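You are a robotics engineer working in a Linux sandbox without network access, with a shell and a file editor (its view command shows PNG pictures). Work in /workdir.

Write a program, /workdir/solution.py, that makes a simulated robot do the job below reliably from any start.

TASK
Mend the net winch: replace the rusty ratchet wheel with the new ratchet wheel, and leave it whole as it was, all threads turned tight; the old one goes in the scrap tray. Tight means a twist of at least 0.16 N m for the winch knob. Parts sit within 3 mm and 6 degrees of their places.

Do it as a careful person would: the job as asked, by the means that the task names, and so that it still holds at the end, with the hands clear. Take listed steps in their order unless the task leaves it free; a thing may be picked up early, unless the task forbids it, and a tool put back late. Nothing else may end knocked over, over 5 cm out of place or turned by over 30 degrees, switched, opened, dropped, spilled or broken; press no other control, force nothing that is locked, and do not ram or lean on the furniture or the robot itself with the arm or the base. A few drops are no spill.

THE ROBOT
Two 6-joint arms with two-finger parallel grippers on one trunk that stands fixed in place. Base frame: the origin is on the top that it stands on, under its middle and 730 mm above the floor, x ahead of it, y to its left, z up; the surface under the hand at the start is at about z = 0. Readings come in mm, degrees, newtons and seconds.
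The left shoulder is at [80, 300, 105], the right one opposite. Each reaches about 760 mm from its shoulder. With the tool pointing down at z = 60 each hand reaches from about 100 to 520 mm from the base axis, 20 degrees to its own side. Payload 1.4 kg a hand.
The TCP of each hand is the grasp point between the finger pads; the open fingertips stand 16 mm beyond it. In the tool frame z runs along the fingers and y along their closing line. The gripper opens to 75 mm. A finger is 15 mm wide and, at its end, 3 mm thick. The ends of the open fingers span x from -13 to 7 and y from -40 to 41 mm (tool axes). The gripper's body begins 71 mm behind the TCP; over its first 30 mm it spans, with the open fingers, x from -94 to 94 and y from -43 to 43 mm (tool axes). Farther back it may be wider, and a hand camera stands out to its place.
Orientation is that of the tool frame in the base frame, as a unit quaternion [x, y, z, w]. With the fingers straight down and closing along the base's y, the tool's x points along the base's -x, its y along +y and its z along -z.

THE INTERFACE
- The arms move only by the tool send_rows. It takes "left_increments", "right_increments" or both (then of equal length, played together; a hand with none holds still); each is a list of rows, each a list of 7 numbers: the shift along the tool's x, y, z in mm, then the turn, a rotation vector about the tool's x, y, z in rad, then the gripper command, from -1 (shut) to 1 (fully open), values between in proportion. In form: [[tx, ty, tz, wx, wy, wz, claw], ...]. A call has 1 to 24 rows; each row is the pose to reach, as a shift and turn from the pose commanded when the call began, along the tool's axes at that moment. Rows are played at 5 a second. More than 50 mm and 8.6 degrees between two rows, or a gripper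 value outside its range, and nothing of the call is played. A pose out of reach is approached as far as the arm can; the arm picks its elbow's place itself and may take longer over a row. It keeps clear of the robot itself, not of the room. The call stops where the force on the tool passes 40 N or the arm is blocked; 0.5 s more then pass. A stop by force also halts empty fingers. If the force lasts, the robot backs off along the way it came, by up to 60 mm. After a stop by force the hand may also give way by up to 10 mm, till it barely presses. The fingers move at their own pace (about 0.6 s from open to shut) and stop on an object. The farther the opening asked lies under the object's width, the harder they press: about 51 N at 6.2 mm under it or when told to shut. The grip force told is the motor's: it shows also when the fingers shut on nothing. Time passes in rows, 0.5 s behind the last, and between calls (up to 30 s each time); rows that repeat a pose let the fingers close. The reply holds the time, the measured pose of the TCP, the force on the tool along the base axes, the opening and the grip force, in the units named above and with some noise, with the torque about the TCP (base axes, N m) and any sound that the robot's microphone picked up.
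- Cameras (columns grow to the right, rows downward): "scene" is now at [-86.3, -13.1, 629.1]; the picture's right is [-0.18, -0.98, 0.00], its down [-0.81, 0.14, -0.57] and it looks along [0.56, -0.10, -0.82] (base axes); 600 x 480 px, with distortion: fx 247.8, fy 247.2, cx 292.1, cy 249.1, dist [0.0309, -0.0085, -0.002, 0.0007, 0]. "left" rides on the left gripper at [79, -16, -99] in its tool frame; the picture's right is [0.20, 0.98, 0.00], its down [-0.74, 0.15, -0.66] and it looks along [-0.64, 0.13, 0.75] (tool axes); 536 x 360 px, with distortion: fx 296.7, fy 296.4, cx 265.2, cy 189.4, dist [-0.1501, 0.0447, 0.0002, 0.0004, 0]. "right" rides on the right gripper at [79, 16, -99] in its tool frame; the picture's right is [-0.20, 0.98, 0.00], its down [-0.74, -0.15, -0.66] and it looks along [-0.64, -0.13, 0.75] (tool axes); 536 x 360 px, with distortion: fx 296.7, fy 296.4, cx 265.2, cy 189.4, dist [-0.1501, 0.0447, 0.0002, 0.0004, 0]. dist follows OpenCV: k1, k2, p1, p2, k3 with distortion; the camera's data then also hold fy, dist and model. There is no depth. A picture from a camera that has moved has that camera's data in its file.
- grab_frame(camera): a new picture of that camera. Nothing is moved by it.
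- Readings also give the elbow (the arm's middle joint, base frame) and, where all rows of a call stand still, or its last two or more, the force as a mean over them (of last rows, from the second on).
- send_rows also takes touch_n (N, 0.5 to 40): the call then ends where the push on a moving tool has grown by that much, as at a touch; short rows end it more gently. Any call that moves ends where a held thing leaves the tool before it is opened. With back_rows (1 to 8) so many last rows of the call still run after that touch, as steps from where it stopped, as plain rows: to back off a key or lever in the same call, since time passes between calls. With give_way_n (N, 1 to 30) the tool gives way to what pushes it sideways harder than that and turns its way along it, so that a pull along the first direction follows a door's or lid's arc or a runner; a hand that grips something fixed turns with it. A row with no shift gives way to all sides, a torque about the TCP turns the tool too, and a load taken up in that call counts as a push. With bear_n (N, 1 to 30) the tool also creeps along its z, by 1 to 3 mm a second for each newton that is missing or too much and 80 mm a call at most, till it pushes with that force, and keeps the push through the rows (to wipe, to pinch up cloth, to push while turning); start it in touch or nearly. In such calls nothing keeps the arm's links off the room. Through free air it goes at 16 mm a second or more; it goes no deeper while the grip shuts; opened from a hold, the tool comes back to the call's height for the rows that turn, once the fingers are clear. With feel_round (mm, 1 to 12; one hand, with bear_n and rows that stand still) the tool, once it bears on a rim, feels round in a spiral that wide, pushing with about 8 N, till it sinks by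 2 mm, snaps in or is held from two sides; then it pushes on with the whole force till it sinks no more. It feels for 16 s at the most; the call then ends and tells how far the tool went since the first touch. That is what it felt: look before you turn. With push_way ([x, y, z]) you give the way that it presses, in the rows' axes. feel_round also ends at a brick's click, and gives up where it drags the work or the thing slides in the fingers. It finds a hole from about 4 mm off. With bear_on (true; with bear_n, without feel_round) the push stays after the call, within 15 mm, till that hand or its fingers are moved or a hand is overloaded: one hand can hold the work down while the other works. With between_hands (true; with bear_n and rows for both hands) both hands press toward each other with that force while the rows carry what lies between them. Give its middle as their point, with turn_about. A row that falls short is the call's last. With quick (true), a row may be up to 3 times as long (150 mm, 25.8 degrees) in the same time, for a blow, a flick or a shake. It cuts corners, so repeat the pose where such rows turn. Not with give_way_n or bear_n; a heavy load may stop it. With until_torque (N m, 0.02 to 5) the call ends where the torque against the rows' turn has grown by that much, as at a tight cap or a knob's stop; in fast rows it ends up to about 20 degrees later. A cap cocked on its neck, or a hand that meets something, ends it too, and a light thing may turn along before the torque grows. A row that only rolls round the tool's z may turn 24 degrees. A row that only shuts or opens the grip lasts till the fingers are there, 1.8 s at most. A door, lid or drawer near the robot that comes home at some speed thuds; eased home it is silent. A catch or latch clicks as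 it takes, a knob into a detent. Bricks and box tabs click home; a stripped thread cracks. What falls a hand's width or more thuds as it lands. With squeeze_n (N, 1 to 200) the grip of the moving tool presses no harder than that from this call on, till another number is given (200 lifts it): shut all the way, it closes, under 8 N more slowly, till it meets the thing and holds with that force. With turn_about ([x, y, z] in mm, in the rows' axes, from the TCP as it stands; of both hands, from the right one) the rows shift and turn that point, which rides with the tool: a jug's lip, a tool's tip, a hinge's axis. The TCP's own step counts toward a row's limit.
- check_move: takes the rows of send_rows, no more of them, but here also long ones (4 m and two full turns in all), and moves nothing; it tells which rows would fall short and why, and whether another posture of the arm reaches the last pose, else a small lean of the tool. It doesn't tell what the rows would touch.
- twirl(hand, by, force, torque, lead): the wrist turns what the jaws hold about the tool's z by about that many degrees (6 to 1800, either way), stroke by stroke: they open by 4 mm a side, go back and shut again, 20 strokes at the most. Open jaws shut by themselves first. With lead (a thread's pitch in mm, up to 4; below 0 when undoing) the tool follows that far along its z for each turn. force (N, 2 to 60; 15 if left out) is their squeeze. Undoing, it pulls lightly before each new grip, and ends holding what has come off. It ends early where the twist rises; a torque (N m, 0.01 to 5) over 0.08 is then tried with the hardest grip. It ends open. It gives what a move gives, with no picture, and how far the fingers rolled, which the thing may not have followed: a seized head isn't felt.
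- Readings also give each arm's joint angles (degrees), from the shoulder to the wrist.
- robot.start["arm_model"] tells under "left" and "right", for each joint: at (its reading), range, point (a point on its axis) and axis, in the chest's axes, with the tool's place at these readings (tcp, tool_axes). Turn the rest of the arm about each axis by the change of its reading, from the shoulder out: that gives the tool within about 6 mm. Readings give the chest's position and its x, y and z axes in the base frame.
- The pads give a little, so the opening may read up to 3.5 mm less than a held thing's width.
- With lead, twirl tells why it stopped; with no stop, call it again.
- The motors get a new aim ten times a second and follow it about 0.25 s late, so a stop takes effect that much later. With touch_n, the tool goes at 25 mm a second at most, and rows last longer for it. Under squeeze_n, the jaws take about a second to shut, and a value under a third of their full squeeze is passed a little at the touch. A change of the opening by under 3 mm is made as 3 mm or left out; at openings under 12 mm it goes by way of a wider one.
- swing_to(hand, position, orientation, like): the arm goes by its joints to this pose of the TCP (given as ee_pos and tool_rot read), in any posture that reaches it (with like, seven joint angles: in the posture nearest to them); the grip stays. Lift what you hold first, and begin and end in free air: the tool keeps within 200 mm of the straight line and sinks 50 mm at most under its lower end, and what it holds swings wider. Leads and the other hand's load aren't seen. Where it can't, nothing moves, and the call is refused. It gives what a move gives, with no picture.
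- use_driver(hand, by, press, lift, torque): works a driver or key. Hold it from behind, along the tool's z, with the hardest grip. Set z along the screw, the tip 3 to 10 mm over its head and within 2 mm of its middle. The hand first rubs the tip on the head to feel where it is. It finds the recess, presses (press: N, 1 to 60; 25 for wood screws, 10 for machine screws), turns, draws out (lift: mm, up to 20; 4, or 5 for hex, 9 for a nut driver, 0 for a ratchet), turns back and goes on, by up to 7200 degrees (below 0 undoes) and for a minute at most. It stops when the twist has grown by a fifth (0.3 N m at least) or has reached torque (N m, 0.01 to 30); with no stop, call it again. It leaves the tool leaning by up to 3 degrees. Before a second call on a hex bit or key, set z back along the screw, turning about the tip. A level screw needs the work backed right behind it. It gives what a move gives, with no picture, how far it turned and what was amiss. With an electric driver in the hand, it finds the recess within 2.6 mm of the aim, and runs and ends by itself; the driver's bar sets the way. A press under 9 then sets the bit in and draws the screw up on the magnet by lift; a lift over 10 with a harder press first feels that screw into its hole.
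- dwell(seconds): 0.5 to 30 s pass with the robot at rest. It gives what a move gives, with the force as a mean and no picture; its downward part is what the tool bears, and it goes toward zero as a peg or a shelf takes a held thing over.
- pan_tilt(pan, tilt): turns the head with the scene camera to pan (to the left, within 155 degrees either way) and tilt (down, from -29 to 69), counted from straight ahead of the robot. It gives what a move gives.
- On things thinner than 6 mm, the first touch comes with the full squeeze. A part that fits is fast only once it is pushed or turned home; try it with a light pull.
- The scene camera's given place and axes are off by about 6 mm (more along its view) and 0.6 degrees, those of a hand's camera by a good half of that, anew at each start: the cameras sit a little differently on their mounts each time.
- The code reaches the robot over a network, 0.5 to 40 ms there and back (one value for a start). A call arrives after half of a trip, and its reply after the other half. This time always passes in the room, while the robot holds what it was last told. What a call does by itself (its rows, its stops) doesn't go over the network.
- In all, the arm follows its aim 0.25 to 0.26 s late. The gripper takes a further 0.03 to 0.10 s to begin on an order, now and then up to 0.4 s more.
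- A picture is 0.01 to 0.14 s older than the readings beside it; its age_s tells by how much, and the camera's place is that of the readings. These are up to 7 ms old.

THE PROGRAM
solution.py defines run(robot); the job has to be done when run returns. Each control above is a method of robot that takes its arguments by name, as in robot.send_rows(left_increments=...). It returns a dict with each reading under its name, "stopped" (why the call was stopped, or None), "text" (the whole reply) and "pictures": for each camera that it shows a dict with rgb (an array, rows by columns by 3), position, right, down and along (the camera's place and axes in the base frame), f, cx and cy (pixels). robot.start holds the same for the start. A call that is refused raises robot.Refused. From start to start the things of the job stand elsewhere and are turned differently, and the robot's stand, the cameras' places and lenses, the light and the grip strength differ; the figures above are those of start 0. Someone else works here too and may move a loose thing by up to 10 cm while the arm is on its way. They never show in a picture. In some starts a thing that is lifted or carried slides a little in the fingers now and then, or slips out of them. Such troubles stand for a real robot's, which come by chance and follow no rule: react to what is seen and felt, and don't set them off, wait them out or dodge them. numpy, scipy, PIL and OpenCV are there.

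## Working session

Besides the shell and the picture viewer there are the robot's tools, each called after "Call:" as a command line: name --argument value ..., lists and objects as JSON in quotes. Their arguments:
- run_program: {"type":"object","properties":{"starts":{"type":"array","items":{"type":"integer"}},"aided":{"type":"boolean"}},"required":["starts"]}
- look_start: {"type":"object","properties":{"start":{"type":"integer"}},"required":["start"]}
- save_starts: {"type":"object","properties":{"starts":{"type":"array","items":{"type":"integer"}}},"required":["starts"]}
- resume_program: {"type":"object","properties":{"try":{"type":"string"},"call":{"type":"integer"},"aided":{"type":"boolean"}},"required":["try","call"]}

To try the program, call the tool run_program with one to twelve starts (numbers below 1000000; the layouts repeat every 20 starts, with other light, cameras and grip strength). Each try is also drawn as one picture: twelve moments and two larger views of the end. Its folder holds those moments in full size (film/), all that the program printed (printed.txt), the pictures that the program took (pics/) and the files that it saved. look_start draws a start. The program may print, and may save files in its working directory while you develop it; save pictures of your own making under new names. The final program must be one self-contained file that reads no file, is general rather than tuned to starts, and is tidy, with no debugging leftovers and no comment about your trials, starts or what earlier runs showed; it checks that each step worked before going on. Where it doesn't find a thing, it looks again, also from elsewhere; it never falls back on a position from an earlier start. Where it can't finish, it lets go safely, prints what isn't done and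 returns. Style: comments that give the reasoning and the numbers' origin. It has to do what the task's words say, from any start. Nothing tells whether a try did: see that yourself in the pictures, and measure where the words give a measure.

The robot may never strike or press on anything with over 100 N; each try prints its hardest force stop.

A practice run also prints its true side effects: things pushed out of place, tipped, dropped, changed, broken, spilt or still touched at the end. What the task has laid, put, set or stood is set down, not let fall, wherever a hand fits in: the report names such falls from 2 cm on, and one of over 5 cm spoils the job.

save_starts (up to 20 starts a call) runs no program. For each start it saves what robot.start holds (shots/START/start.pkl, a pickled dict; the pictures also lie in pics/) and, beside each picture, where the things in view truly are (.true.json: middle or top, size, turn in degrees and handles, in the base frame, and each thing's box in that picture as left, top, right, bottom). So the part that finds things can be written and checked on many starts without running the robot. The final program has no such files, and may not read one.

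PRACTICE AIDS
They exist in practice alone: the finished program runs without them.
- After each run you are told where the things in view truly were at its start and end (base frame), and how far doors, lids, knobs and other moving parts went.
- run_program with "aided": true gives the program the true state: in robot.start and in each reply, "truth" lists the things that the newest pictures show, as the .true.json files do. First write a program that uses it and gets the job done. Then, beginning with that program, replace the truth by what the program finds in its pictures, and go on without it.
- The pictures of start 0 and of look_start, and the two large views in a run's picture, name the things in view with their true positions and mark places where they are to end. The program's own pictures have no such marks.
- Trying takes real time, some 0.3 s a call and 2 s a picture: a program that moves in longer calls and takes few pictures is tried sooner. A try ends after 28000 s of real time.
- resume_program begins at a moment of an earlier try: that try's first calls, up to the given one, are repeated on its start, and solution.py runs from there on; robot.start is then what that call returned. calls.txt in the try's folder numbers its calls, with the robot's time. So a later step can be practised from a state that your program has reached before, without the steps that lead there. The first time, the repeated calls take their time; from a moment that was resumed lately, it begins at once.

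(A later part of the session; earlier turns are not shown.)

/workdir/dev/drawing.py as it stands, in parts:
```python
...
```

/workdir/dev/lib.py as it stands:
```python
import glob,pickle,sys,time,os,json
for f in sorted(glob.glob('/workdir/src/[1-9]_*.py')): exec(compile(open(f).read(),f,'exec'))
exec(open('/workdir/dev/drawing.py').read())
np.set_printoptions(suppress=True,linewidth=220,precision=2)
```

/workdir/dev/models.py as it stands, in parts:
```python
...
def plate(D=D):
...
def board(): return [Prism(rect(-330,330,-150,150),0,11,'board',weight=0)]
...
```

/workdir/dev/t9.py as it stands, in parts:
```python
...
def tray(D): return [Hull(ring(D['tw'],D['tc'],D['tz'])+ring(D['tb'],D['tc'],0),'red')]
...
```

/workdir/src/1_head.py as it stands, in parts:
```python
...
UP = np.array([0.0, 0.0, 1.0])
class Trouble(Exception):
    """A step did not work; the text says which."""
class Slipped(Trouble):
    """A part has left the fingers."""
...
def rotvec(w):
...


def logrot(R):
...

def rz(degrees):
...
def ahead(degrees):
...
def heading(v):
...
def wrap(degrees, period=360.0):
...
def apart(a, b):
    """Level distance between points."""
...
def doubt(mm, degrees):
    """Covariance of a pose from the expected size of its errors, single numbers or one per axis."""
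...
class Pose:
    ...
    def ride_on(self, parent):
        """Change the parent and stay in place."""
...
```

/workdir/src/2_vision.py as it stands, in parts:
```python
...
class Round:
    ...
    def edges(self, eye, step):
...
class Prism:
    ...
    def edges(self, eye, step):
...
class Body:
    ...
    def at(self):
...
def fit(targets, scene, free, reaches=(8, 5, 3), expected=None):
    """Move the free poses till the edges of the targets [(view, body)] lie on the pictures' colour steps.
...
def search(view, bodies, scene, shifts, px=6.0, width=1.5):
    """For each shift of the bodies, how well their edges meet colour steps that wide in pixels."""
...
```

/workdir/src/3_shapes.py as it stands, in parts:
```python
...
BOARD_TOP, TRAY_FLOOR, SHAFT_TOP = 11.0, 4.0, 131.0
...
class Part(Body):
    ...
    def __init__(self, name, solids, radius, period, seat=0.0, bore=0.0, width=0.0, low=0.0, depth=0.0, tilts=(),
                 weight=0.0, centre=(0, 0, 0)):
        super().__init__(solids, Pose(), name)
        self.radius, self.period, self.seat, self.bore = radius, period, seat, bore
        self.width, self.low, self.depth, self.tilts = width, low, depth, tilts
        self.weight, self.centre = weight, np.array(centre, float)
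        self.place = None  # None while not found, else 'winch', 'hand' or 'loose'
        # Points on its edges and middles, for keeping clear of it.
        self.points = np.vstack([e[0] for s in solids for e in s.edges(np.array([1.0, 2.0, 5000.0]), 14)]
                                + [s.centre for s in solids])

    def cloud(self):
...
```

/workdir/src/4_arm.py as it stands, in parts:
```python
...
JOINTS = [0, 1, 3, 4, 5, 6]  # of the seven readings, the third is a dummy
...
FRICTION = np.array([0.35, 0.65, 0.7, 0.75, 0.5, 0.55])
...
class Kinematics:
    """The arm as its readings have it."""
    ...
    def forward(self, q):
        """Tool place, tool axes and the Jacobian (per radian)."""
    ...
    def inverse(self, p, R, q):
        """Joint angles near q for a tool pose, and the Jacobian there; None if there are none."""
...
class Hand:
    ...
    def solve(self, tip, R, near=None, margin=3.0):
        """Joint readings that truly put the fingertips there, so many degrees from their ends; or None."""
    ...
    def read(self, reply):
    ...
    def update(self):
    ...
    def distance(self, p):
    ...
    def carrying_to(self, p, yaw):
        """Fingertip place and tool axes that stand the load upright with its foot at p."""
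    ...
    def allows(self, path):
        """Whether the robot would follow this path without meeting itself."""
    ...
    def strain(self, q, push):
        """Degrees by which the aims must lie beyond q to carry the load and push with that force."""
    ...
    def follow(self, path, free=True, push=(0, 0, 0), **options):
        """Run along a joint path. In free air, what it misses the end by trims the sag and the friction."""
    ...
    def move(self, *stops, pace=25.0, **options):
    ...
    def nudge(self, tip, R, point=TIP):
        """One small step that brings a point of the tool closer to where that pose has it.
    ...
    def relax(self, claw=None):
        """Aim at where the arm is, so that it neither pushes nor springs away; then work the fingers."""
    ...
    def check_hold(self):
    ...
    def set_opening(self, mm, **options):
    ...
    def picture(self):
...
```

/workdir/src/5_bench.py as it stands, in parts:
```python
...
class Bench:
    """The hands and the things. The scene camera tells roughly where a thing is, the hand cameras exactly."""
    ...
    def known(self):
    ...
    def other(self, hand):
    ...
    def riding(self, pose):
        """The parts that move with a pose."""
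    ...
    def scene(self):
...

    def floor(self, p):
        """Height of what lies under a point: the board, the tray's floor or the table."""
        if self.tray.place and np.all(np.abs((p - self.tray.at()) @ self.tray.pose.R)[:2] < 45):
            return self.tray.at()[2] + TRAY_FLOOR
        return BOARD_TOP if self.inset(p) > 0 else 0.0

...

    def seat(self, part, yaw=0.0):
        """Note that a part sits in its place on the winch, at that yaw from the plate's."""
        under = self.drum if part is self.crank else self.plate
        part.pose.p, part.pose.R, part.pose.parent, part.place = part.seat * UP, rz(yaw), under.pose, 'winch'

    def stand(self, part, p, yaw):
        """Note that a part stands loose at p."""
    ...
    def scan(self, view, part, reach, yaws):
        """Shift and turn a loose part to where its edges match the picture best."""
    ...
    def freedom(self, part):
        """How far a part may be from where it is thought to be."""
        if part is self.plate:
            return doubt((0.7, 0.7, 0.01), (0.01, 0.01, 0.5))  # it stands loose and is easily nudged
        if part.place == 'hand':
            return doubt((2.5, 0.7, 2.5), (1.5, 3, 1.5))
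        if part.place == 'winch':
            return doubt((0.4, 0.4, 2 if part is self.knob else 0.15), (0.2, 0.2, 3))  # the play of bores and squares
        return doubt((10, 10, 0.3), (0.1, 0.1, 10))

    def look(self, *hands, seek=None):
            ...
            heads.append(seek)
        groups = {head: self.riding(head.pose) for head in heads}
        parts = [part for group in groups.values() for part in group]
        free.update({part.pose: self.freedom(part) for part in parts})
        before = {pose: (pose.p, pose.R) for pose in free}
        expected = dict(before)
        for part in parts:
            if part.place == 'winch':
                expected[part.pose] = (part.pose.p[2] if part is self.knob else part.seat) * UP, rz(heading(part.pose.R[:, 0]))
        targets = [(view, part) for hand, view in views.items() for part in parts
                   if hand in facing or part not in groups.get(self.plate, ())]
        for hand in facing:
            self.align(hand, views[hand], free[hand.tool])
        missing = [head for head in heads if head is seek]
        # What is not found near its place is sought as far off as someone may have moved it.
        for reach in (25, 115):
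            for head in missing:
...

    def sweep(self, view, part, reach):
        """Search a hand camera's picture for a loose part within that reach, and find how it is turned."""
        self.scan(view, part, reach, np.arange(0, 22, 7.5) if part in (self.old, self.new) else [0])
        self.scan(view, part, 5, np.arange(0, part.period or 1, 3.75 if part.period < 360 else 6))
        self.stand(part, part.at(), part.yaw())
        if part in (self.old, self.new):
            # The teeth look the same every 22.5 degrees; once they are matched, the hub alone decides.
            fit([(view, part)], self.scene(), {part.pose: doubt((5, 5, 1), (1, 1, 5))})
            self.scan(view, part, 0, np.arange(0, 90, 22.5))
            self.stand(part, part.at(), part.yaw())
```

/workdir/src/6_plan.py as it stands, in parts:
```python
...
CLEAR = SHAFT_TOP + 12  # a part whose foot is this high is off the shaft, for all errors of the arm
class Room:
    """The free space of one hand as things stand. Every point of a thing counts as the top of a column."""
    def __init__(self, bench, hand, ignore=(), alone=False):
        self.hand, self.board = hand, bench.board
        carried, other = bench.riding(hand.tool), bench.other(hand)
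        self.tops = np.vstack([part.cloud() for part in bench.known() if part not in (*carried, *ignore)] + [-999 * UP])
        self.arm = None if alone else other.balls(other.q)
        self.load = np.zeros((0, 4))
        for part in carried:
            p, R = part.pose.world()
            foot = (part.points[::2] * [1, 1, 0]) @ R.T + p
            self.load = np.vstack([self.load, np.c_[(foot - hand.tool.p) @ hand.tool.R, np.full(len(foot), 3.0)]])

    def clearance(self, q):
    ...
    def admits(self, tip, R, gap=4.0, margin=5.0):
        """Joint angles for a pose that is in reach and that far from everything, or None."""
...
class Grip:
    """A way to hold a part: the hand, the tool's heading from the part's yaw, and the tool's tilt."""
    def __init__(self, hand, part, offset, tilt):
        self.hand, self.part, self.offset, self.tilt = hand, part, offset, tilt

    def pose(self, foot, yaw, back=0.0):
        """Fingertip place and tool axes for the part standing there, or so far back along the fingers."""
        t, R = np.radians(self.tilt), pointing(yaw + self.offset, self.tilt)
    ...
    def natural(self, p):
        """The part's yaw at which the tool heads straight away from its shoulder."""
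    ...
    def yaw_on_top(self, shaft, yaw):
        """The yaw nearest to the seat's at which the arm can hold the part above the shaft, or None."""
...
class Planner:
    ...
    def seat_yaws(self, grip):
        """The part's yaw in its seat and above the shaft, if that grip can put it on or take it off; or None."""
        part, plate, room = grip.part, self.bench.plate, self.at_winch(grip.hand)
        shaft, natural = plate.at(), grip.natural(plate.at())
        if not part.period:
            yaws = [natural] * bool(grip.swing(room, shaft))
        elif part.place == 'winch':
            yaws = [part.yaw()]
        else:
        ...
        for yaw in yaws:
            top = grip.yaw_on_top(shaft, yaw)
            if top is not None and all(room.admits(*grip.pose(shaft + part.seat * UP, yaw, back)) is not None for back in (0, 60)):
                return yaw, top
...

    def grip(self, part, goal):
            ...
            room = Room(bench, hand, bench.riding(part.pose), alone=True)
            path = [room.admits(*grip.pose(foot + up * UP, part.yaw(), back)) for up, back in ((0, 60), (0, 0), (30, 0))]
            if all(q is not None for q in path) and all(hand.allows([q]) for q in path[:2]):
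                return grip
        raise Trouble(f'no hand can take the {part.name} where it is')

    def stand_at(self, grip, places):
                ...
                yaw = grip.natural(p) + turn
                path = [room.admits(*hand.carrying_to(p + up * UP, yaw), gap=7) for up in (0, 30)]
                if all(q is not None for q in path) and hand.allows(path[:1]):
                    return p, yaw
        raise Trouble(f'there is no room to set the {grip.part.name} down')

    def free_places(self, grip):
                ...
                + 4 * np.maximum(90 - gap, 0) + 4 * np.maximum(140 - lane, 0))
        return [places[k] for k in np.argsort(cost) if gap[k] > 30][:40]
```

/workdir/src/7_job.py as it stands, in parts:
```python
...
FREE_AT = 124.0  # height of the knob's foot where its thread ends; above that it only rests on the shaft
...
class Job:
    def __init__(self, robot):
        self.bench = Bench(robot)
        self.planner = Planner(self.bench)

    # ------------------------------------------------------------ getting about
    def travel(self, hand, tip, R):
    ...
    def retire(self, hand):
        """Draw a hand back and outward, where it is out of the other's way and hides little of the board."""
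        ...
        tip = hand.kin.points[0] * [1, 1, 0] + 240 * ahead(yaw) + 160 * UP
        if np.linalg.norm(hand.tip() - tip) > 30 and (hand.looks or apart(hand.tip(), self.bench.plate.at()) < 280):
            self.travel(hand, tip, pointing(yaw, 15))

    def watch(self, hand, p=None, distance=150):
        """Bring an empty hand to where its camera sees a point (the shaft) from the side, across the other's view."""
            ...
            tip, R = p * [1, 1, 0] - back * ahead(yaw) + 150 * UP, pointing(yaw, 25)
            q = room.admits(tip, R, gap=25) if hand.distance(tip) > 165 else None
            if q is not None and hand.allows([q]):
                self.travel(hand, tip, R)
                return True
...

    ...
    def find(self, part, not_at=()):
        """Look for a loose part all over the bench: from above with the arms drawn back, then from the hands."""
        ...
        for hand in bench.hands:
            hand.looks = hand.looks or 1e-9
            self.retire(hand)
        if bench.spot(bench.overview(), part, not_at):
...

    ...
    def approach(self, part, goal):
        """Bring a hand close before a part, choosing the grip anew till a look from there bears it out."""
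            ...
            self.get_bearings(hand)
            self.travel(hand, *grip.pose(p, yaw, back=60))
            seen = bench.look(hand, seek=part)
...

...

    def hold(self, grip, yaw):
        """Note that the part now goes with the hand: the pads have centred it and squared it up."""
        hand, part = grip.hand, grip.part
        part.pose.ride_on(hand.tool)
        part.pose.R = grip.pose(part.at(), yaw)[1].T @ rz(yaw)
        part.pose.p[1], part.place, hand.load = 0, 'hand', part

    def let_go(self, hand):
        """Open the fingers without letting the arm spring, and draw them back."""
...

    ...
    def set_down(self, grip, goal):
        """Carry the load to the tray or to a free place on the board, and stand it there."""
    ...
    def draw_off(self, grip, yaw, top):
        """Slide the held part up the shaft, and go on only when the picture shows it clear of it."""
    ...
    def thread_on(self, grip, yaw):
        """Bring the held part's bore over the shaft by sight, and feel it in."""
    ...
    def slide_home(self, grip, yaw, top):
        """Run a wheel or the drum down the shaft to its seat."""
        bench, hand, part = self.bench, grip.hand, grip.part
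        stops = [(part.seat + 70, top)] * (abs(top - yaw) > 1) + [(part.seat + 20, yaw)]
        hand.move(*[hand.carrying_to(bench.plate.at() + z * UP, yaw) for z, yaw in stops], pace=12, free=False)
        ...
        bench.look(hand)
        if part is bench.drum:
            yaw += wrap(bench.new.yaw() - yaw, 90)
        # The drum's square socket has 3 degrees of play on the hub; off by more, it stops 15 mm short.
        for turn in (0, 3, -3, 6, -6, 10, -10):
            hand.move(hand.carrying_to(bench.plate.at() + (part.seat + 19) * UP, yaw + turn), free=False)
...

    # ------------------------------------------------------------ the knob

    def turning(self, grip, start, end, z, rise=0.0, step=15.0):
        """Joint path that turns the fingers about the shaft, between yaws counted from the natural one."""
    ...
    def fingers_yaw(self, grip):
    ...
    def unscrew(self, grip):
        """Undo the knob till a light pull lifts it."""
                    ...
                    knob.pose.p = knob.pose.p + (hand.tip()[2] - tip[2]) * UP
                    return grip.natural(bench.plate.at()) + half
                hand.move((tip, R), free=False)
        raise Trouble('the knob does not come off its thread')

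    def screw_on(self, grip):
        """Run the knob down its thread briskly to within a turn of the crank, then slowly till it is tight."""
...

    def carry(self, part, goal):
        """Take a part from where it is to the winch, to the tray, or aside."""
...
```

```bash
cd /workdir; python3 - <<'EOF'
import re
for l in open('runs/010_start9/printed.txt'):
    m=re.search(r'short by [^;]*',l); print(l[:l.find('{')], m.group(0) if m else l[l.find('{'):][:60])
EOF
```

```text
240 160 15 0 [  0. -11. 102.  74.  90.   0.]  {'stopped': None, 'text': 'every row is in reach', 'every ro
165 150 25 0 [  0. -37. 121.  71.  90.   0.]  {'stopped': None, 'text': 'every row is in reach', 'every ro
150 150 25 0 [  0. -41. 122.  73.  90.   0.]  {'stopped': None, 'text': 'every row is in reach', 'every ro
130 150 25 0 [  0. -45. 123.  77.  90.   0.]  {'stopped': None, 'text': 'every row is in reach', 'every ro
150 22 27 0 [  0. -49. 154.  47.  90.   0.]  short by 54.0 mm and 8.0 degrees
150 22 27 45 [-14. -39. 150.  54.  67. -56.]  {'stopped': None, 'text': 'every row is in reach', 'every ro
150 22 27 -45 [ 14. -39. 150.  54. 113.  56.]  {'stopped': None, 'text': 'every row is in reach', 'every ro
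150 22 27 90 [ -16.  -21.  142.   67.   64. -108.]  {'stopped': None, 'text': 'every row is in reach', 'every ro
175 22 27 0 [  0. -41. 152.  41.  90.   0.]  short by 37.0 mm and 6.0 degrees
175 22 27 45 [-12. -32. 148.  48.  68. -54.]  {'stopped': None, 'text': 'every row is in reach', 'every ro
200 22 27 0 [  0. -33. 149.  36.  90.   0.]  short by 16.0 mm and 3.0 degrees
200 22 38 0 [  0. -47. 158.  30.  90.   0.]  short by 26.0 mm and 6.0 degrees
150 22 10 0 [  0. -26. 144.  52.  90.   0.]  short by 28.0 mm and 1.0 degrees
120 22 0 0 [  0. -22. 142.  60.  90.   0.]  short by 35.0 mm and 0.0 degrees
150 75 27 45 [-14. -39. 138.  66.  67. -56.]  {'stopped': None, 'text': 'every row is in reach', 'every ro
120 75 27 0 [  0. -56. 143.  66.  90.   0.]  short by 54.0 mm and 7.0 degrees
real time 1 s, cpu 1 s, calls 16 
```

```bash
cd /workdir; python3 - <<'EOF'
s=open('src/6_plan.py').read()
s=s.replace('''        self.tops = np.vstack([part.cloud() for part in bench.known() if part not in (*carried, *ignore)] + [-999 * UP])
''','''        bases = [h.kin.points[0] * [1, 1, 0] + 56 * ahead(a) + 130 * UP for h in bench.hands for a in range(0, 360, 20)]
        self.tops = np.vstack([part.cloud() for part in bench.known() if part not in (*carried, *ignore)] + bases)
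''')
s=s.replace('''            path = [room.admits(*grip.pose(foot + up * UP, part.yaw(), back)) for up, back in ((0, 60), (0, 0), (30, 0))]
            if all(q is not None for q in path) and all(hand.allows([q]) for q in path[:2]):
''','''            if all(room.admits(*grip.pose(foot + up * UP, part.yaw(), back)) is not None
                   for up, back in ((0, 0), (0, grip.standoff), (30, 0))):
''')
s=s.replace('''                path = [room.admits(*hand.carrying_to(p + up * UP, yaw), gap=7) for up in (0, 30)]
                if all(q is not None for q in path) and hand.allows(path[:1]):
''','''                if all(room.admits(*hand.carrying_to(p + up * UP, yaw), gap=7) is not None for up in (0, 45)):
''')
s=s.replace('''        self.hand, self.part, self.offset, self.tilt = hand, part, offset, tilt
''','''        self.hand, self.part, self.offset, self.tilt = hand, part, offset, tilt
        # From this far back the fingertips are above the part, wherever someone may have pushed it.
        self.standoff = 70 if part.place == 'winch' or part.weight < 3 else 110
''')
s=s.replace("is not None for back in (0, 60)):","is not None for back in (0, 70)):")
open('src/6_plan.py','w').write(s)

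s=open('src/5_bench.py').read()
old=s[s.index("    def sweep(self, view, part, reach):"):]
new='''    def sweep(self, view, part, reach):
        """Search a hand camera's picture for a loose part within that reach, and find how it is turned."""
        yaw, wheel = part.yaw(), part in (self.old, self.new)
        self.scan(view, part, reach, (0, 7.5, 15) if wheel else [0])
        if wheel:
            # The teeth look the same every 22.5 degrees; once they are matched, the hub alone decides.
            self.scan(view, part, 4, np.arange(-10, 11, 2.5))
            fit([(view, part)], self.scene(), {part.pose: doubt((5, 5, 2), (1, 1, 5))}, reaches=(5, 3))
            self.scan(view, part, 0, np.arange(0, 90, 22.5))
        elif part.period:
            self.scan(view, part, 4, np.arange(-30, 31, 5) if reach < 50 else np.arange(0, part.period, 5))
        self.stand(part, part.at(), yaw + wrap(part.yaw() - yaw, part.period or 360))
'''
s=s.replace(old,new)
s=s.replace('''    def seat(self, part, yaw=0.0):
        """Note that a part sits in its place on the winch, at that yaw from the plate's."""
        under = self.drum if part is self.crank else self.plate
        part.pose.p, part.pose.R, part.pose.parent, part.place = part.seat * UP, rz(yaw), under.pose, 'winch'
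''','''    def seat(self, part, yaw=0.0, z=None):
        """Note that a part is on the winch, at that yaw from the plate's; in its seat unless a height is given."""
        part.pose.parent, part.place = (self.drum if part is self.crank else self.plate).pose, 'winch'
        part.pose.p, part.pose.R = (part.seat if z is None else z) * UP, rz(yaw)

    def seated(self, part):
        return part.place == 'winch' and part is not self.knob and abs(part.pose.p[2] - part.seat) < 3
''')
s=s.replace("doubt((0.4, 0.4, 2 if part is self.knob else 0.15), (0.2, 0.2, 3))","doubt((0.4, 0.4, 0.15 if self.seated(part) else 2), (0.2, 0.2, 3))")
s=s.replace("expected[part.pose] = (part.pose.p[2] if part is self.knob else part.seat) * UP, rz(heading(part.pose.R[:, 0]))",
"z = part.seat if self.seated(part) else part.pose.p[2]\n                expected[part.pose] = z * UP, rz(heading(part.pose.R[:, 0]))")
s+='''
    def on_shaft(self, hand, part):
        """Whether a part that was let fall hangs on the shaft; if so, its height and yaw are noted."""
        last, yaw, part.place = part.at(), part.yaw() - self.plate.yaw(), None
        self.look(hand)
        view, best, heights = hand.picture(), (-1, 0, 0), np.arange(part.seat, SHAFT_TOP)
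        for turn in np.arange(-45, 46, 3) if part.period else [0]:
            self.seat(part, yaw + turn)
            scores = search(view, self.riding(part.pose), self.scene(), np.outer(heights - part.seat, UP))
            best = max(best, (scores.max(), yaw + turn, heights[scores.argmax()]))
        self.seat(part, *best[1:])
        if part in self.look(hand):
            return True
        self.stand(part, last, yaw + self.plate.yaw())
        return False
'''
open('src/5_bench.py','w').write(s)

s=open('src/7_job.py').read()
s=s.replace('''        if np.linalg.norm(hand.tip() - tip) > 30 and (hand.looks or apart(hand.tip(), self.bench.plate.at()) < 280):
''','''        if np.linalg.norm(hand.tip() - tip) > 40:
''')
s=s.replace('''            q = room.admits(tip, R, gap=25) if hand.distance(tip) > 165 else None
            if q is not None and hand.allows([q]):
''','''            if hand.distance(tip) > 140 and room.admits(tip, R, gap=25) is not None:
''')
s=s.replace('''            hand.looks = hand.looks or 1e-9
''','')
old=s[s.index("            self.travel(hand, *grip.pose(p, yaw, back=60))"):s.index("    def hold(self, grip, yaw):")]
new='''            self.travel(hand, *grip.pose(p, yaw, grip.standoff))
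            if part not in bench.look(hand, seek=part):
                if part.place == 'winch':
                    raise Slipped(f'the {part.name} is not to be seen on the winch')
                not_at, part.place = [*not_at, p], None
            elif apart(part.at(), p) < 20 and abs(wrap(part.yaw() - yaw)) < 10:
                return grip
        raise Trouble(f'the {part.name} cannot be approached')

    def take(self, part, goal):
        """Grip a part where it stands; returns the grip once the fingers' opening shows that they hold it."""
        for _ in range(4):
            grip = self.approach(part, goal)
            hand, p, yaw = grip.hand, part.at(), part.yaw()
            hand.move(grip.pose(p, yaw, back=35), pace=18)
            if part in self.bench.look(hand, seek=part) and apart(part.at(), p) < 8 and abs(wrap(part.yaw() - yaw)) < 10:
                tip, R = grip.pose(part.at(), part.yaw())
                hand.move((tip, R), pace=12)
                for _ in range(3):
                    if np.linalg.norm(hand.tip() - tip) > 1.6:
                        hand.nudge(tip, R)
                hand.set_opening(0)
                if abs(hand.opening - part.width) < 3:
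                    return grip
            self.let_go(hand)
        raise Trouble(f'the fingers do not get hold of the {part.name}')

'''
s=s.replace(old,new)
old=s[s.index("    def hold(self, grip, yaw):"):s.index("    def let_go(self, hand):")]
new='''    def hold(self, grip, yaw):
        """Note that the part now goes with the hand: the pads have centred it and squared it up."""
        hand, part = grip.hand, grip.part
        part.pose.ride_on(hand.tool)
        part.pose.R = grip.pose(part.at(), yaw)[1].T @ rz(yaw)
        part.pose.p[1], part.place, hand.load, self.grip = 0, 'hand', part, grip

'''
s=s.replace(old,new)
s=s.replace("        self.planner = Planner(self.bench)\n","        self.planner, self.grip = Planner(self.bench), None\n")
s=s.replace('''        if part is bench.drum:
            yaw += wrap(bench.new.yaw() - yaw, 90)
''','''        fitting = yaw + wrap(bench.new.yaw() - yaw, 90) if part is bench.drum else yaw
''')
old=s[s.index("        for turn in (0, 3, -3, 6, -6, 10, -10):"):s.index("    # ------------------------------------------------------------ the knob")]
new='''        seat = bench.plate.at() + part.seat * UP
        for turn in (0, 3, -3, 6, -6, 10, -10):
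            hand.move(hand.carrying_to(seat + 19 * UP, fitting + turn), free=False)
            if self.lower(hand, seat, fitting + turn) < part.seat + 4:
                break
        else:
            raise Trouble(f'the {part.name} does not go down to its seat')
        if abs(wrap(part.yaw() - yaw)) > 2:
            hand.move(hand.carrying_to(seat - 2 * UP, yaw), pace=8, free=False)
        yaw = part.yaw()
        self.let_go(hand)
        bench.seat(part, yaw - bench.plate.yaw())
        if part not in bench.look(hand):
            raise Slipped(f'the {part.name} is not to be seen in its seat')

'''
s=s.replace(old,new)
old=s[s.index("    def carry(self, part, goal):"):]
new='''    def take_off(self, grip):
        """Bring a part that the hand has gripped on the winch up and clear of the shaft."""
        part, shaft = grip.part, self.bench.plate.at()
        if part is self.bench.knob:
            self.unscrew(grip)
            self.hold(grip, grip.natural(shaft) + self.fingers_yaw(grip))
            grip.hand.follow(self.turning(grip, self.fingers_yaw(grip), 0, part.at()[2], step=7), free=False)
            yaw = top = grip.natural(shaft)
        else:
            yaw = part.yaw()
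            top = grip.yaw_on_top(shaft, yaw)
            self.hold(grip, yaw)
        self.draw_off(grip, yaw, grip.natural(shaft) if top is None else top)

    def put_on(self, grip):
        """Fit the part that the hand holds to the winch."""
        bench, hand, part = self.bench, grip.hand, grip.part
        yaws = self.planner.seat_yaws(grip)
        if yaws is None:
            raise Trouble(f'the {part.name} cannot be brought to the shaft in this grip')
        self.thread_on(grip, yaws[1])
        if part is bench.knob:
            z = self.lower(hand, bench.plate.at() + FREE_AT * UP, yaws[1])
            hand.load = None
            bench.seat(part, z=z)
            hand.relax()
            self.retire(bench.other(hand))
            self.screw_on(grip)
        else:
            self.slide_home(grip, *yaws)

    def carry(self, part, goal):
        """Take a part from where it is to the winch, to the tray, or aside."""
        grip = self.take(part, goal)
        if part.place == 'loose':
            yaw = part.yaw()
            self.hold(grip, yaw)
            grip.hand.move(grip.hand.carrying_to(part.at() + 25 * UP, yaw), pace=12)
            grip.hand.check_hold()
        elif goal != 'winch':
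            self.take_off(grip)
        elif part is self.bench.knob:
            return self.screw_on(grip)
        else:
            yaw = part.yaw() + wrap(self.bench.plate.yaw() - part.yaw(), part.period)
            self.hold(grip, part.yaw())
            return self.slide_home(grip, yaw, yaw)
        return self.put_on(grip) if goal == 'winch' else self.set_down(grip, goal)

    def free_hands(self):
        """Set down what a hand still holds, on the shaft if it is threaded on it, and draw back."""
        for hand in self.bench.hands:
            part, shaft = hand.load, self.bench.plate.at()
            try:
                hand.check_hold()
                if part and apart(part.at(), shaft) < 5 and part.at()[2] + part.bore < SHAFT_TOP - 3:
                    self.lower(hand, shaft + part.seat * UP, part.yaw())
                elif part:
                    if apart(part.at(), shaft) < 50:
                        hand.move(hand.carrying_to(part.at() * [1, 1, 0] + (CLEAR + 4) * UP, part.yaw()), free=False)
                    self.set_down(self.grip, 'aside')
            except Slipped:
                pass
            if hand.claw < 1:
                self.let_go(hand)

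    def locate(self, part):
        """After a mishap: see whether the part is on the shaft, or else where it stands."""
        bench, last = self.bench, part.at()
        hand = min(bench.hands, key=lambda hand: hand.distance(last))
        self.retire(bench.other(hand))
        if apart(last, bench.plate.at()) < 30 and self.watch(hand) and bench.on_shaft(hand, part):
            return
        not_at = []
        for _ in range(3):
            if part.place:
                bench.stand(part, part.at(), part.yaw())
                if self.watch(hand, part.at(), 90) and part in bench.look(hand, seek=part):
                    return
                not_at.append(part.at())
            self.find(part, not_at)
        raise Trouble(f'the {part.name} does not stand upright anywhere')

    def achieve(self, part, goal):
        """One step of the job, begun anew from where the part is after a slip or any other trouble."""
        for attempts_left in range(5, -1, -1):
            try:
                return self.carry(part, goal)
            except Trouble as trouble:
                if not attempts_left:
                    raise
                print(f'Trying again: {trouble}')
            self.free_hands()
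            self.locate(part)
            if part.place == 'loose' and (goal == 'aside' or goal == 'tray' and self.bench.in_tray(part.at())):
                return None

    def work(self, to_do):
        bench = self.bench
        bench.survey()
        for part, goal in ((bench.knob, 'aside'), (bench.drum, 'aside'), (bench.old, 'tray'),
                           (bench.new, 'winch'), (bench.drum, 'winch'), (bench.knob, 'winch')):
            self.achieve(part, goal)
            to_do.pop(0)


def run(robot):
    job = Job(robot)
    to_do = ['take the knob off', 'take the drum and crank off', 'put the rusty wheel in the tray',
             'fit the new wheel', 'put the drum and crank back', 'screw the knob on tight']
    try:
        job.work(to_do)
    except (Trouble, robot.Refused) as trouble:
        print(f'Stopped: {trouble}')
    try:
        job.free_hands()
        for hand in job.bench.hands:
            job.retire(hand)
    except (Trouble, robot.Refused) as trouble:
        print(f'The hands are not clear: {trouble}')
    print('Not done: ' + ', '.join(to_do) if to_do else 'The winch is mended.')
'''
s=s.replace(old,new)
s=s.replace('''                    return grip.natural(bench.plate.at()) + half
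''','''                    return
''')
open('src/7_job.py','w').write(s)
s=open('src/5_bench.py').read()
s=s.replace('''    def floor(self, p):
        """Height of what lies under a point: the board, the tray's floor or the table."""
        if self.tray.place and np.all(np.abs((p - self.tray.at()) @ self.tray.pose.R)[:2] < 45):
''','''    def in_tray(self, p):
        return self.tray.place and np.all(np.abs((p - self.tray.at()) @ self.tray.pose.R)[:2] < 45)

    def floor(self, p):
        """Height of what lies under a point: the board, the tray's floor or the table."""
        if self.in_tray(p):
''')
open('src/5_bench.py','w').write(s)
EOF
cat > dev/mock.py <<'EOF'
# kinematic dry run: ideal arms with joint friction, no pictures
exec(open('/workdir/dev/lib.py').read())
import traceback
class Mock:
    class Refused(Exception): pass
    def __init__(s,st):
        s.start=st; s.kin={k:Kinematics(st,k) for k in ('left','right')}; s.t=0; s.n=0; s.pics=0
        s.q={k:np.array(st[k+'_joint angles'])[JOINTS] for k in s.kin}; s.aim=None; s.open={k:75. for k in s.kin}; s.worst=(99,)
    def send_rows(s,quick=False,**kw):
        s.n+=1; s.t+=0.5
        for k in s.kin:
            rows=kw.get(k+'_increments')
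            if rows is None: continue
            h=s.job.bench.hands[k=='right']; kin=s.kin[k]; p0,R0,_=kin.forward(h.aim); aim=h.aim; lp,lR=p0,R0
            assert 1<=len(rows)<=24
            room=Room(s.job.bench,h,[p for p in (s.job.bench.known()) if p in s.ignore()])
            for r in rows:
                p,R=p0+R0@r[:3],R0@rotvec(r[3:6]); m=3 if quick else 1
                assert np.linalg.norm(p-lp)<=50*m and np.degrees(np.linalg.norm(logrot(lR.T@R)))<=8.6*m,'row too long'
                lp,lR=p,R; aim=kin.inverse(p,R,aim)[0]; a=aim-h.strain(s.q[k],0*UP)+h.sag
                s.q[k]=np.clip(s.q[k],a-FRICTION,a+FRICTION); s.t+=0.2
                o=37.5*(r[6]+1); s.open[k]=max(o,s.part.width)
                c=room.clearance(s.q[k]); s.worst=min(s.worst,(round(float(c),1),s.n,k,s.part.name,''.join(f.name[:6]+'>' for f in traceback.extract_stack()[-7:-2])))
        out={'stopped':None}
        for k,kin in s.kin.items():
            p,R,_=kin.forward(s.q[k]); q=np.zeros(7); q[JOINTS]=s.q[k]
            out.update({k+'_ee_pos':p,k+'_tool_rot':Rotation.from_matrix(R).as_quat(),k+'_joint angles':q,k+'_opening':s.open[k],k+'_force':[0,0,0],k+'_wrist_torque':[0,0,0]})
        return out
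    def ignore(s):
        names={f.name for f in traceback.extract_stack()}; B=s.job.bench
        if 'travel' in names: return []
        return B.riding(s.part.pose)+(B.riding(B.plate.pose) if names&{'take_off','put_on'} or s.part.place=='winch' else [])
    def check_move(s,**kw): return {'text':'every row is in reach'}
def layout(s):
    T={}
    for c in ('left','right','scene'): T.update({t['name']:t for t in json.load(open(f'/workdir/shots/{s}/pics/000_{c}.true.json'))['things']})
    if 'scrap tray' not in T: T['scrap tray']=dict(centre=T['winch scrap']['top'],yaw=T['winch scrap']['yaw'])
    return {k:(np.array(T[n]['centre'],float),T[m]['yaw']) for k,n,m in (('plate','winch knob','winch plate'),('tray','scrap tray','scrap tray'),('new','new ratchet wheel','new ratchet wheel'),('board','winch repair board','winch repair board'))}
def dry(s,L,verbose=False):
    st=pickle.load(open(f'/workdir/shots/{s}/start.pkl','rb')); rb=Mock(st); job=rb.job=Job(rb); B=job.bench; notes=[]
    def survey():
        B.board.pose.p,B.board.pose.R=L['board'][0]*[1,1,0],rz(L['board'][1]+90)
        for p in (B.old,B.drum,B.crank,B.knob): B.seat(p)
        for k in ('plate','tray','new'): B.stand(getattr(B,k),*L[k])
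    def look(*hands,seek=None):
        for h in hands: h.looks+=1; rb.pics+=1
        if len(hands)==2: notes.append('eyes%.0f'%abs(wrap(heading(hands[0].tool.R[:,1])-heading(hands[1].tool.R[:,1]))))
        return set(B.known())
    B.survey,B.look=survey,look
    lower=job.lower
    def low(hand,p,yaw): hand.move(hand.carrying_to(p,yaw),pace=7,free=False); return p[2]
    job.lower=low; job.tighten=lambda g,h: True
    carry=job.carry
    def c(part,goal):
        rb.part=part; t=rb.t; carry(part,goal); g=job.grip
        notes.append('| %s>%s %s t%d %s %.0fs'%(part.name[:4],goal[0],g.hand.side[0].upper(),g.tilt,part.at()[:2].round().astype(int) if goal=='aside' else '',rb.t-t))
    job.achieve=c; t0=time.time(); rb.part=B.knob
    try: job.work(list(range(6))); [job.retire(h) for h in B.hands]; res='ok'
    except Trouble as e:
        res='FAIL '+str(e)
        if verbose: traceback.print_exc()
    last=None; out=[]
    for n in notes:
        if n!=last: out.append(n)
        last=n
    print(s,res,'%.0fs %d calls %d pics cpu %.0f'%(rb.t,rb.n,rb.pics,time.time()-t0),rb.worst,'\n    ',' '.join(out),flush=True)
    return res=='ok'
if __name__=='__main__':
    for s in map(int,sys.argv[1:] or range(20)): dry(s,layout(s),len(sys.argv)>1)
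EOF
python3 dev/mock.py 0 9
```

```text
Traceback (most recent call last):
  File "/workdir/dev/mock.py", line 69, in <module>
    for s in map(int,sys.argv[1:] or range(20)): dry(s,layout(s),len(sys.argv)>1)
                                                 ~~~^^^^^^^^^^^^^^^^^^^^^^^^^^^^^
  File "/workdir/dev/mock.py", line 58, in dry
    try: job.work(list(range(6))); [job.retire(h) for h in B.hands]; res='ok'
         ~~~~~~~~^^^^^^^^^^^^^^^^
  File "/workdir/src/7_job.py", line 451, in work
    self.achieve(part, goal)
    ~~~~~~~~~~~~^^^^^^^^^^^^
  File "/workdir/dev/mock.py", line 55, in c
    rb.part=part; t=rb.t; carry(part,goal); g=job.grip
                          ~~~~~^^^^^^^^^^^
  File "/workdir/src/7_job.py", line 389, in carry
    self.take_off(grip)
    ~~~~~~~~~~~~~^^^^^^
  File "/workdir/src/7_job.py", line 361, in take_off
    self.draw_off(grip, yaw, grip.natural(shaft) if top is None else top)
    ~~~~~~~~~~~~~^^^^^^^^^^^^^^^^^^^^^^^^^^^^^^^^^^^^^^^^^^^^^^^^^^^^^^^^
  File "/workdir/src/7_job.py", line 171, in draw_off
    stops = [(z + 25, yaw), (z + 70, top)] * (abs(top - yaw) > 1) + [(CLEAR, top)]
            ~~~~~~~~~~~~~~~~~~~~~~~~~~~~~~~^~~~~~~~~~~~~~~~~~~~~~
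TypeError: can't multiply sequence by non-int of type 'numpy.bool'
```

```bash
cd /workdir; python3 - <<'EOF'
s=open('src/7_job.py').read()
s=s.replace("stops = [(z + 25, yaw), (z + 70, top)] * (abs(top - yaw) > 1) + [(CLEAR, top)]","stops = [(z + 25, yaw), (z + 70, top), (CLEAR, top)] if abs(top - yaw) > 1 else [(CLEAR, top)]")
s=s.replace("stops = [(part.seat + 70, top)] * (abs(top - yaw) > 1) + [(part.seat + 20, yaw)]","stops = [(part.seat + 70, top), (part.seat + 20, yaw)]")
open('src/7_job.py','w').write(s)
EOF
grep -n "def " src/7_job.py | wc -l; wc -l src/*; python3 dev/mock.py 0 9
```

```text
35
  102 src/1_head.py
  331 src/2_vision.py
  101 src/3_shapes.py
  299 src/4_arm.py
  279 src/5_bench.py
  187 src/6_plan.py
  469 src/7_job.py
 1768 total
0 FAIL there is no room to set the rusty wheel down 122s 45 calls 16 pics cpu 2 (9.0, 27, 'right', 'knob', 'carry>set_do>low>move>follow>') 
     | knob>a R t18 [ 399 -219] 95s | drum>a L t36 [432 162] 19s
9 FAIL there is no room to set the rusty wheel down 126s 55 calls 16 pics cpu 2 (9.0, 37, 'right', 'knob', 'carry>set_do>low>move>follow>') 
     | knob>a R t12 [ 398 -205] 100s | drum>a L t36 [418 -45] 18sTraceback (most recent call last):
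  File "/workdir/dev/mock.py", line 58, in dry
    try: job.work(list(range(6))); [job.retire(h) for h in B.hands]; res='ok'
         ~~~~~~~~^^^^^^^^^^^^^^^^
  File "/workdir/src/7_job.py", line 451, in work
    self.achieve(part, goal)
    ~~~~~~~~~~~~^^^^^^^^^^^^
  File "/workdir/dev/mock.py", line 55, in c
    rb.part=part; t=rb.t; carry(part,goal); g=job.grip
                          ~~~~~^^^^^^^^^^^
  File "/workdir/src/7_job.py", line 396, in carry
    return self.put_on(grip) if goal == 'winch' else self.set_down(grip, goal)
                                                     ~~~~~~~~~~~~~^^^^^^^^^^^^
  File "/workdir/src/7_job.py", line 146, in set_down
    p, yaw = self.planner.stand_at(grip, places)
             ~~~~~~~~~~~~~~~~~~~~~^^^^^^^^^^^^^^
  File "/workdir/src/6_plan.py", line 174, in stand_at
    raise Trouble(f'there is no room to set the {grip.part.name} down')
Trouble: there is no room to set the rusty wheel down
Traceback (most recent call last):
  File "/workdir/dev/mock.py", line 58, in dry
    try: job.work(list(range(6))); [job.retire(h) for h in B.hands]; res='ok'
         ~~~~~~~~^^^^^^^^^^^^^^^^
  File "/workdir/src/7_job.py", line 451, in work
    self.achieve(part, goal)
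    ~~~~~~~~~~~~^^^^^^^^^^^^
  File "/workdir/dev/mock.py", line 55, in c
    rb.part=part; t=rb.t; carry(part,goal); g=job.grip
                          ~~~~~^^^^^^^^^^^
  File "/workdir/src/7_job.py", line 396, in carry
    return self.put_on(grip) if goal == 'winch' else self.set_down(grip, goal)
                                                     ~~~~~~~~~~~~~^^^^^^^^^^^^
  File "/workdir/src/7_job.py", line 146, in set_down
    p, yaw = self.planner.stand_at(grip, places)
             ~~~~~~~~~~~~~~~~~~~~~^^^^^^^^^^^^^^
  File "/workdir/src/6_plan.py", line 174, in stand_at
    raise Trouble(f'there is no room to set the {grip.part.name} down')
Trouble: there is no room to set the rusty wheel down
```

```bash
cd /workdir; python3 - <<'EOF'
s=open('src/3_shapes.py').read()
s=s.replace('''        # Points on its edges and middles, for keeping clear of it.
        self.points = np.vstack([e[0] for s in solids for e in s.edges(np.array([1.0, 2.0, 5000.0]), 14)]
                                + [s.centre for s in solids])
''','''        # Points on its edges as seen from above, for keeping clear of it.
        self.points = np.vstack([e[0] for s in solids for e in s.edges(np.array([1.0, 2.0, 5000.0]), 14)])
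''')
open('src/3_shapes.py','w').write(s)
s=open('src/6_plan.py').read()
s=s.replace("if gap[k] > 30][:40]","if gap[k] > 30 and not bench.in_tray(places[k])][:40]")
open('src/6_plan.py','w').write(s)
EOF
python3 dev/mock.py
```

```text
0 FAIL the right hand cannot reach [298. -61. 185.] 277s 109 calls 47 pics cpu 4 (9.0, 27, 'right', 'knob', 'carry>set_do>low>move>follow>') 
     | knob>a R t18 [ 399 -219] 95s | drum>a L t36 [432 162] 19s | rust>t L t27  15s eyes136 | new >w R t27  26s eyes120 | drum>w L t36  27s eyes104
1 FAIL the right hand cannot reach [ 291. -125.  186.] 285s 127 calls 47 pics cpu 3 (9.0, 37, 'right', 'knob', 'carry>set_do>low>move>follow>') 
     | knob>a R t12 [ 408 -265] 100s | drum>a L t36 [388  35] 19s | rust>t R t27  20s eyes138 | new >w R t27  24s eyes115 | drum>w L t36  26s eyes101
2 FAIL no hand can take the knob where it is 0s 0 calls 0 pics cpu 0 (99,) 
     
3 FAIL no hand can take the knob where it is 0s 0 calls 0 pics cpu 0 (99,) 
     
4 FAIL no hand can take the knob where it is 0s 0 calls 0 pics cpu 0 (99,) 
     
5 FAIL the right hand cannot reach [292. -11. 185.] 274s 109 calls 47 pics cpu 3 (8.4, 50, 'left', 'rusty wheel', 'carry>set_do>let_go>move>follow>') 
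     | knob>a R t18 [ 419 -258] 96s | drum>a L t36 [433 103] 18s | rust>t L t27  15s eyes126 | new >w R t27  24s eyes77 | drum>w L t36  26s eyes107
6 FAIL the right hand cannot reach [365. -20. 181.] 270s 109 calls 47 pics cpu 3 (7.3, 38, 'left', 'drum', 'carry>set_do>low>move>follow>') 
     | knob>a R t30 [ 398 -219] 95s | drum>a L t36 [438 141] 18s | rust>t L t27  15s eyes84 | new >w R t27  25s eyes117 | drum>w L t36  25s eyes91
7 FAIL the right hand cannot reach [295.  28. 181.] 277s 109 calls 47 pics cpu 4 (-2.8, 50, 'left', 'rusty wheel', 'carry>set_do>let_go>move>follow>') 
     | knob>a R t30 [ 405 -130] 96s | drum>a L t36 [424 130] 18s | rust>t L t27  17s eyes126 | new >w R t27  25s eyes113 | drum>w L t36  27s eyes127
8 FAIL no hand can take the knob where it is 0s 0 calls 0 pics cpu 0 (99,) 
     
9 FAIL no hand can take the new wheel where it is 134s 60 calls 18 pics cpu 2 (9.0, 37, 'right', 'knob', 'carry>set_do>low>move>follow>') 
     | knob>a R t12 [ 398 -205] 100s | drum>a L t36 [418 -45] 18s | rust>t L t27  16s
10 FAIL the right hand cannot reach [301.   4. 183.] 278s 109 calls 47 pics cpu 3 (2.4, 50, 'left', 'rusty wheel', 'carry>set_do>let_go>move>follow>') 
     | knob>a R t24 [ 393 -161] 95s | drum>a L t36 [429 120] 19s | rust>t L t27  15s eyes128 | new >w R t27  26s eyes130 | drum>w L t36  26s eyes125
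11 FAIL the right hand cannot reach [340. -15. 181.] 271s 109 calls 47 pics cpu 4 (9.0, 27, 'right', 'knob', 'carry>set_do>low>move>follow>') 
     | knob>a R t30 [ 384 -166] 95s | drum>a L t36 [445 131] 19s | rust>t L t27  15s eyes130 | new >w R t27  24s eyes119 | drum>w L t36  26s eyes97
12 FAIL the right hand cannot reach [237. -21. 185.] 276s 109 calls 47 pics cpu 4 (0.3, 50, 'left', 'rusty wheel', 'carry>set_do>let_go>move>follow>') 
     | knob>a R t18 [ 367 -130] 95s | drum>a L t36 [387  50] 18s | rust>t L t27  15s eyes141 | new >w R t27  25s eyes133 | drum>w L t36  26s eyes122
13 FAIL no hand can take the knob where it is 0s 0 calls 0 pics cpu 0 (99,) 
     
14 FAIL the right hand has no free way to [444. -62.  57.] 108s 44 calls 11 pics cpu 1 (9.0, 37, 'right', 'knob', 'carry>set_do>low>move>follow>') 
     | knob>a R t12 [ 411 -309] 100s
15 FAIL the right hand cannot reach [ 327. -143.  186.] 281s 127 calls 47 pics cpu 3 (-2.5, 60, 'left', 'rusty wheel', 'carry>set_do>let_go>move>follow>') 
     | knob>a R t12 [ 402 -345] 100s | drum>a L t36 [389  35] 18s | rust>t L t27  18s eyes55 | new >w R t27  25s eyes119 | drum>w L t36  24s eyes91
16 FAIL the right hand cannot reach [300. -19. 185.] 275s 109 calls 47 pics cpu 3 (9.0, 27, 'right', 'knob', 'carry>set_do>low>move>follow>') 
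     | knob>a R t18 [ 405 -179] 95s | drum>a L t36 [441 140] 18s | rust>t L t27  15s eyes134 | new >w R t27  25s eyes123 | drum>w L t36  26s eyes105
17 FAIL no hand can take the knob where it is 0s 0 calls 0 pics cpu 0 (99,) 
     
18 FAIL no hand can take the knob where it is 0s 0 calls 0 pics cpu 0 (99,) 
     
19 FAIL no hand can take the knob where it is 0s 0 calls 0 pics cpu 0 (99,) 
     
```

```bash
cd /workdir; cat > dev/s4.py <<'EOF'
exec(open('/workdir/dev/lib.py').read())
st=pickle.load(open('shots/0/start.pkl','rb'))
class Rb: start=st
B=Bench(Rb); h=B.hands[1]
for r in (300,340,380,400,430,450,470):
    p=np.array([60,-300,124.5])+r*ahead(45); out=[]
    for t in (6,12,18,24,30,36,42):
        g=Grip(h,B.knob,0,t); best=0
        for half in range(0,111,5):
            if all(h.solve(*g.pose(p,45+s*half),margin=3) is not None for s in (-1,1)): best=half
            else: break
        out.append('%d:%d%s'%(t,best,'' if h.solve(*g.pose(p+28*UP,45)) is not None else '!'))
    print(r,*out)
p=np.array([203.,-342,11])
for yaw in (-127,-37,53):
    for t in (27,33):
        g=Grip(h,B.new,0,t); print(yaw,t,[h.solve(*g.pose(p,yaw,b),margin=-30) for b in (0,70)])
EOF
python3 dev/s4.py
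```

```text
300 6:110 12:105 18:95 24:90 30:85 36:85 42:80
340 6:110! 12:95 18:90 24:85 30:85 36:80 42:80
380 6:70! 12:80 18:80 24:80 30:80 36:80 42:80
400 6:0! 12:70 18:75 24:75 30:75 36:75 42:75
430 6:0! 12:40! 18:60 24:70 30:70 36:75 42:75
450 6:0! 12:0! 18:50 24:60 30:65 36:70 42:70
470 6:0! 12:0! 18:35! 24:55 30:60 36:65 42:70
-127 27 [array([ -3.49, -15.49, 138.52,  72.7 , 112.24, 126.62]), array([  4.66, -13.21, 122.56,  89.37, 109.82, 134.96])]
-127 33 [array([  1.35, -10.36, 136.49,  75.82, 115.28, 133.34]), array([  9.78,  -7.22, 120.4 ,  92.16, 111.9 , 141.76])]
-37 27 [array([ -9.24, -45.84, 153.35,  48.23, 102.21,  25.13]), array([  0.7 , -51.1 , 139.87,  69.28, 106.12,  34.55])]
-37 33 [array([ -4.28, -52.9 , 156.48,  47.78, 107.12,  28.32]), array([ 13.34, -56.59, 142.62,  71.45, 114.79,  45.33])]
53 27 [array([-31.91, -29.22, 145.93,  60.71,  63.11, -84.3 ]), array([-44.89, -28.51, 131.32,  81.19,  63.27, -98.84])]
53 33 [array([-39.29, -27.5 , 146.24,  62.76,  57.02, -92.73]), array([ -54.39,  -24.97,  131.67,   84.29,   58.68, -110.47])]
```

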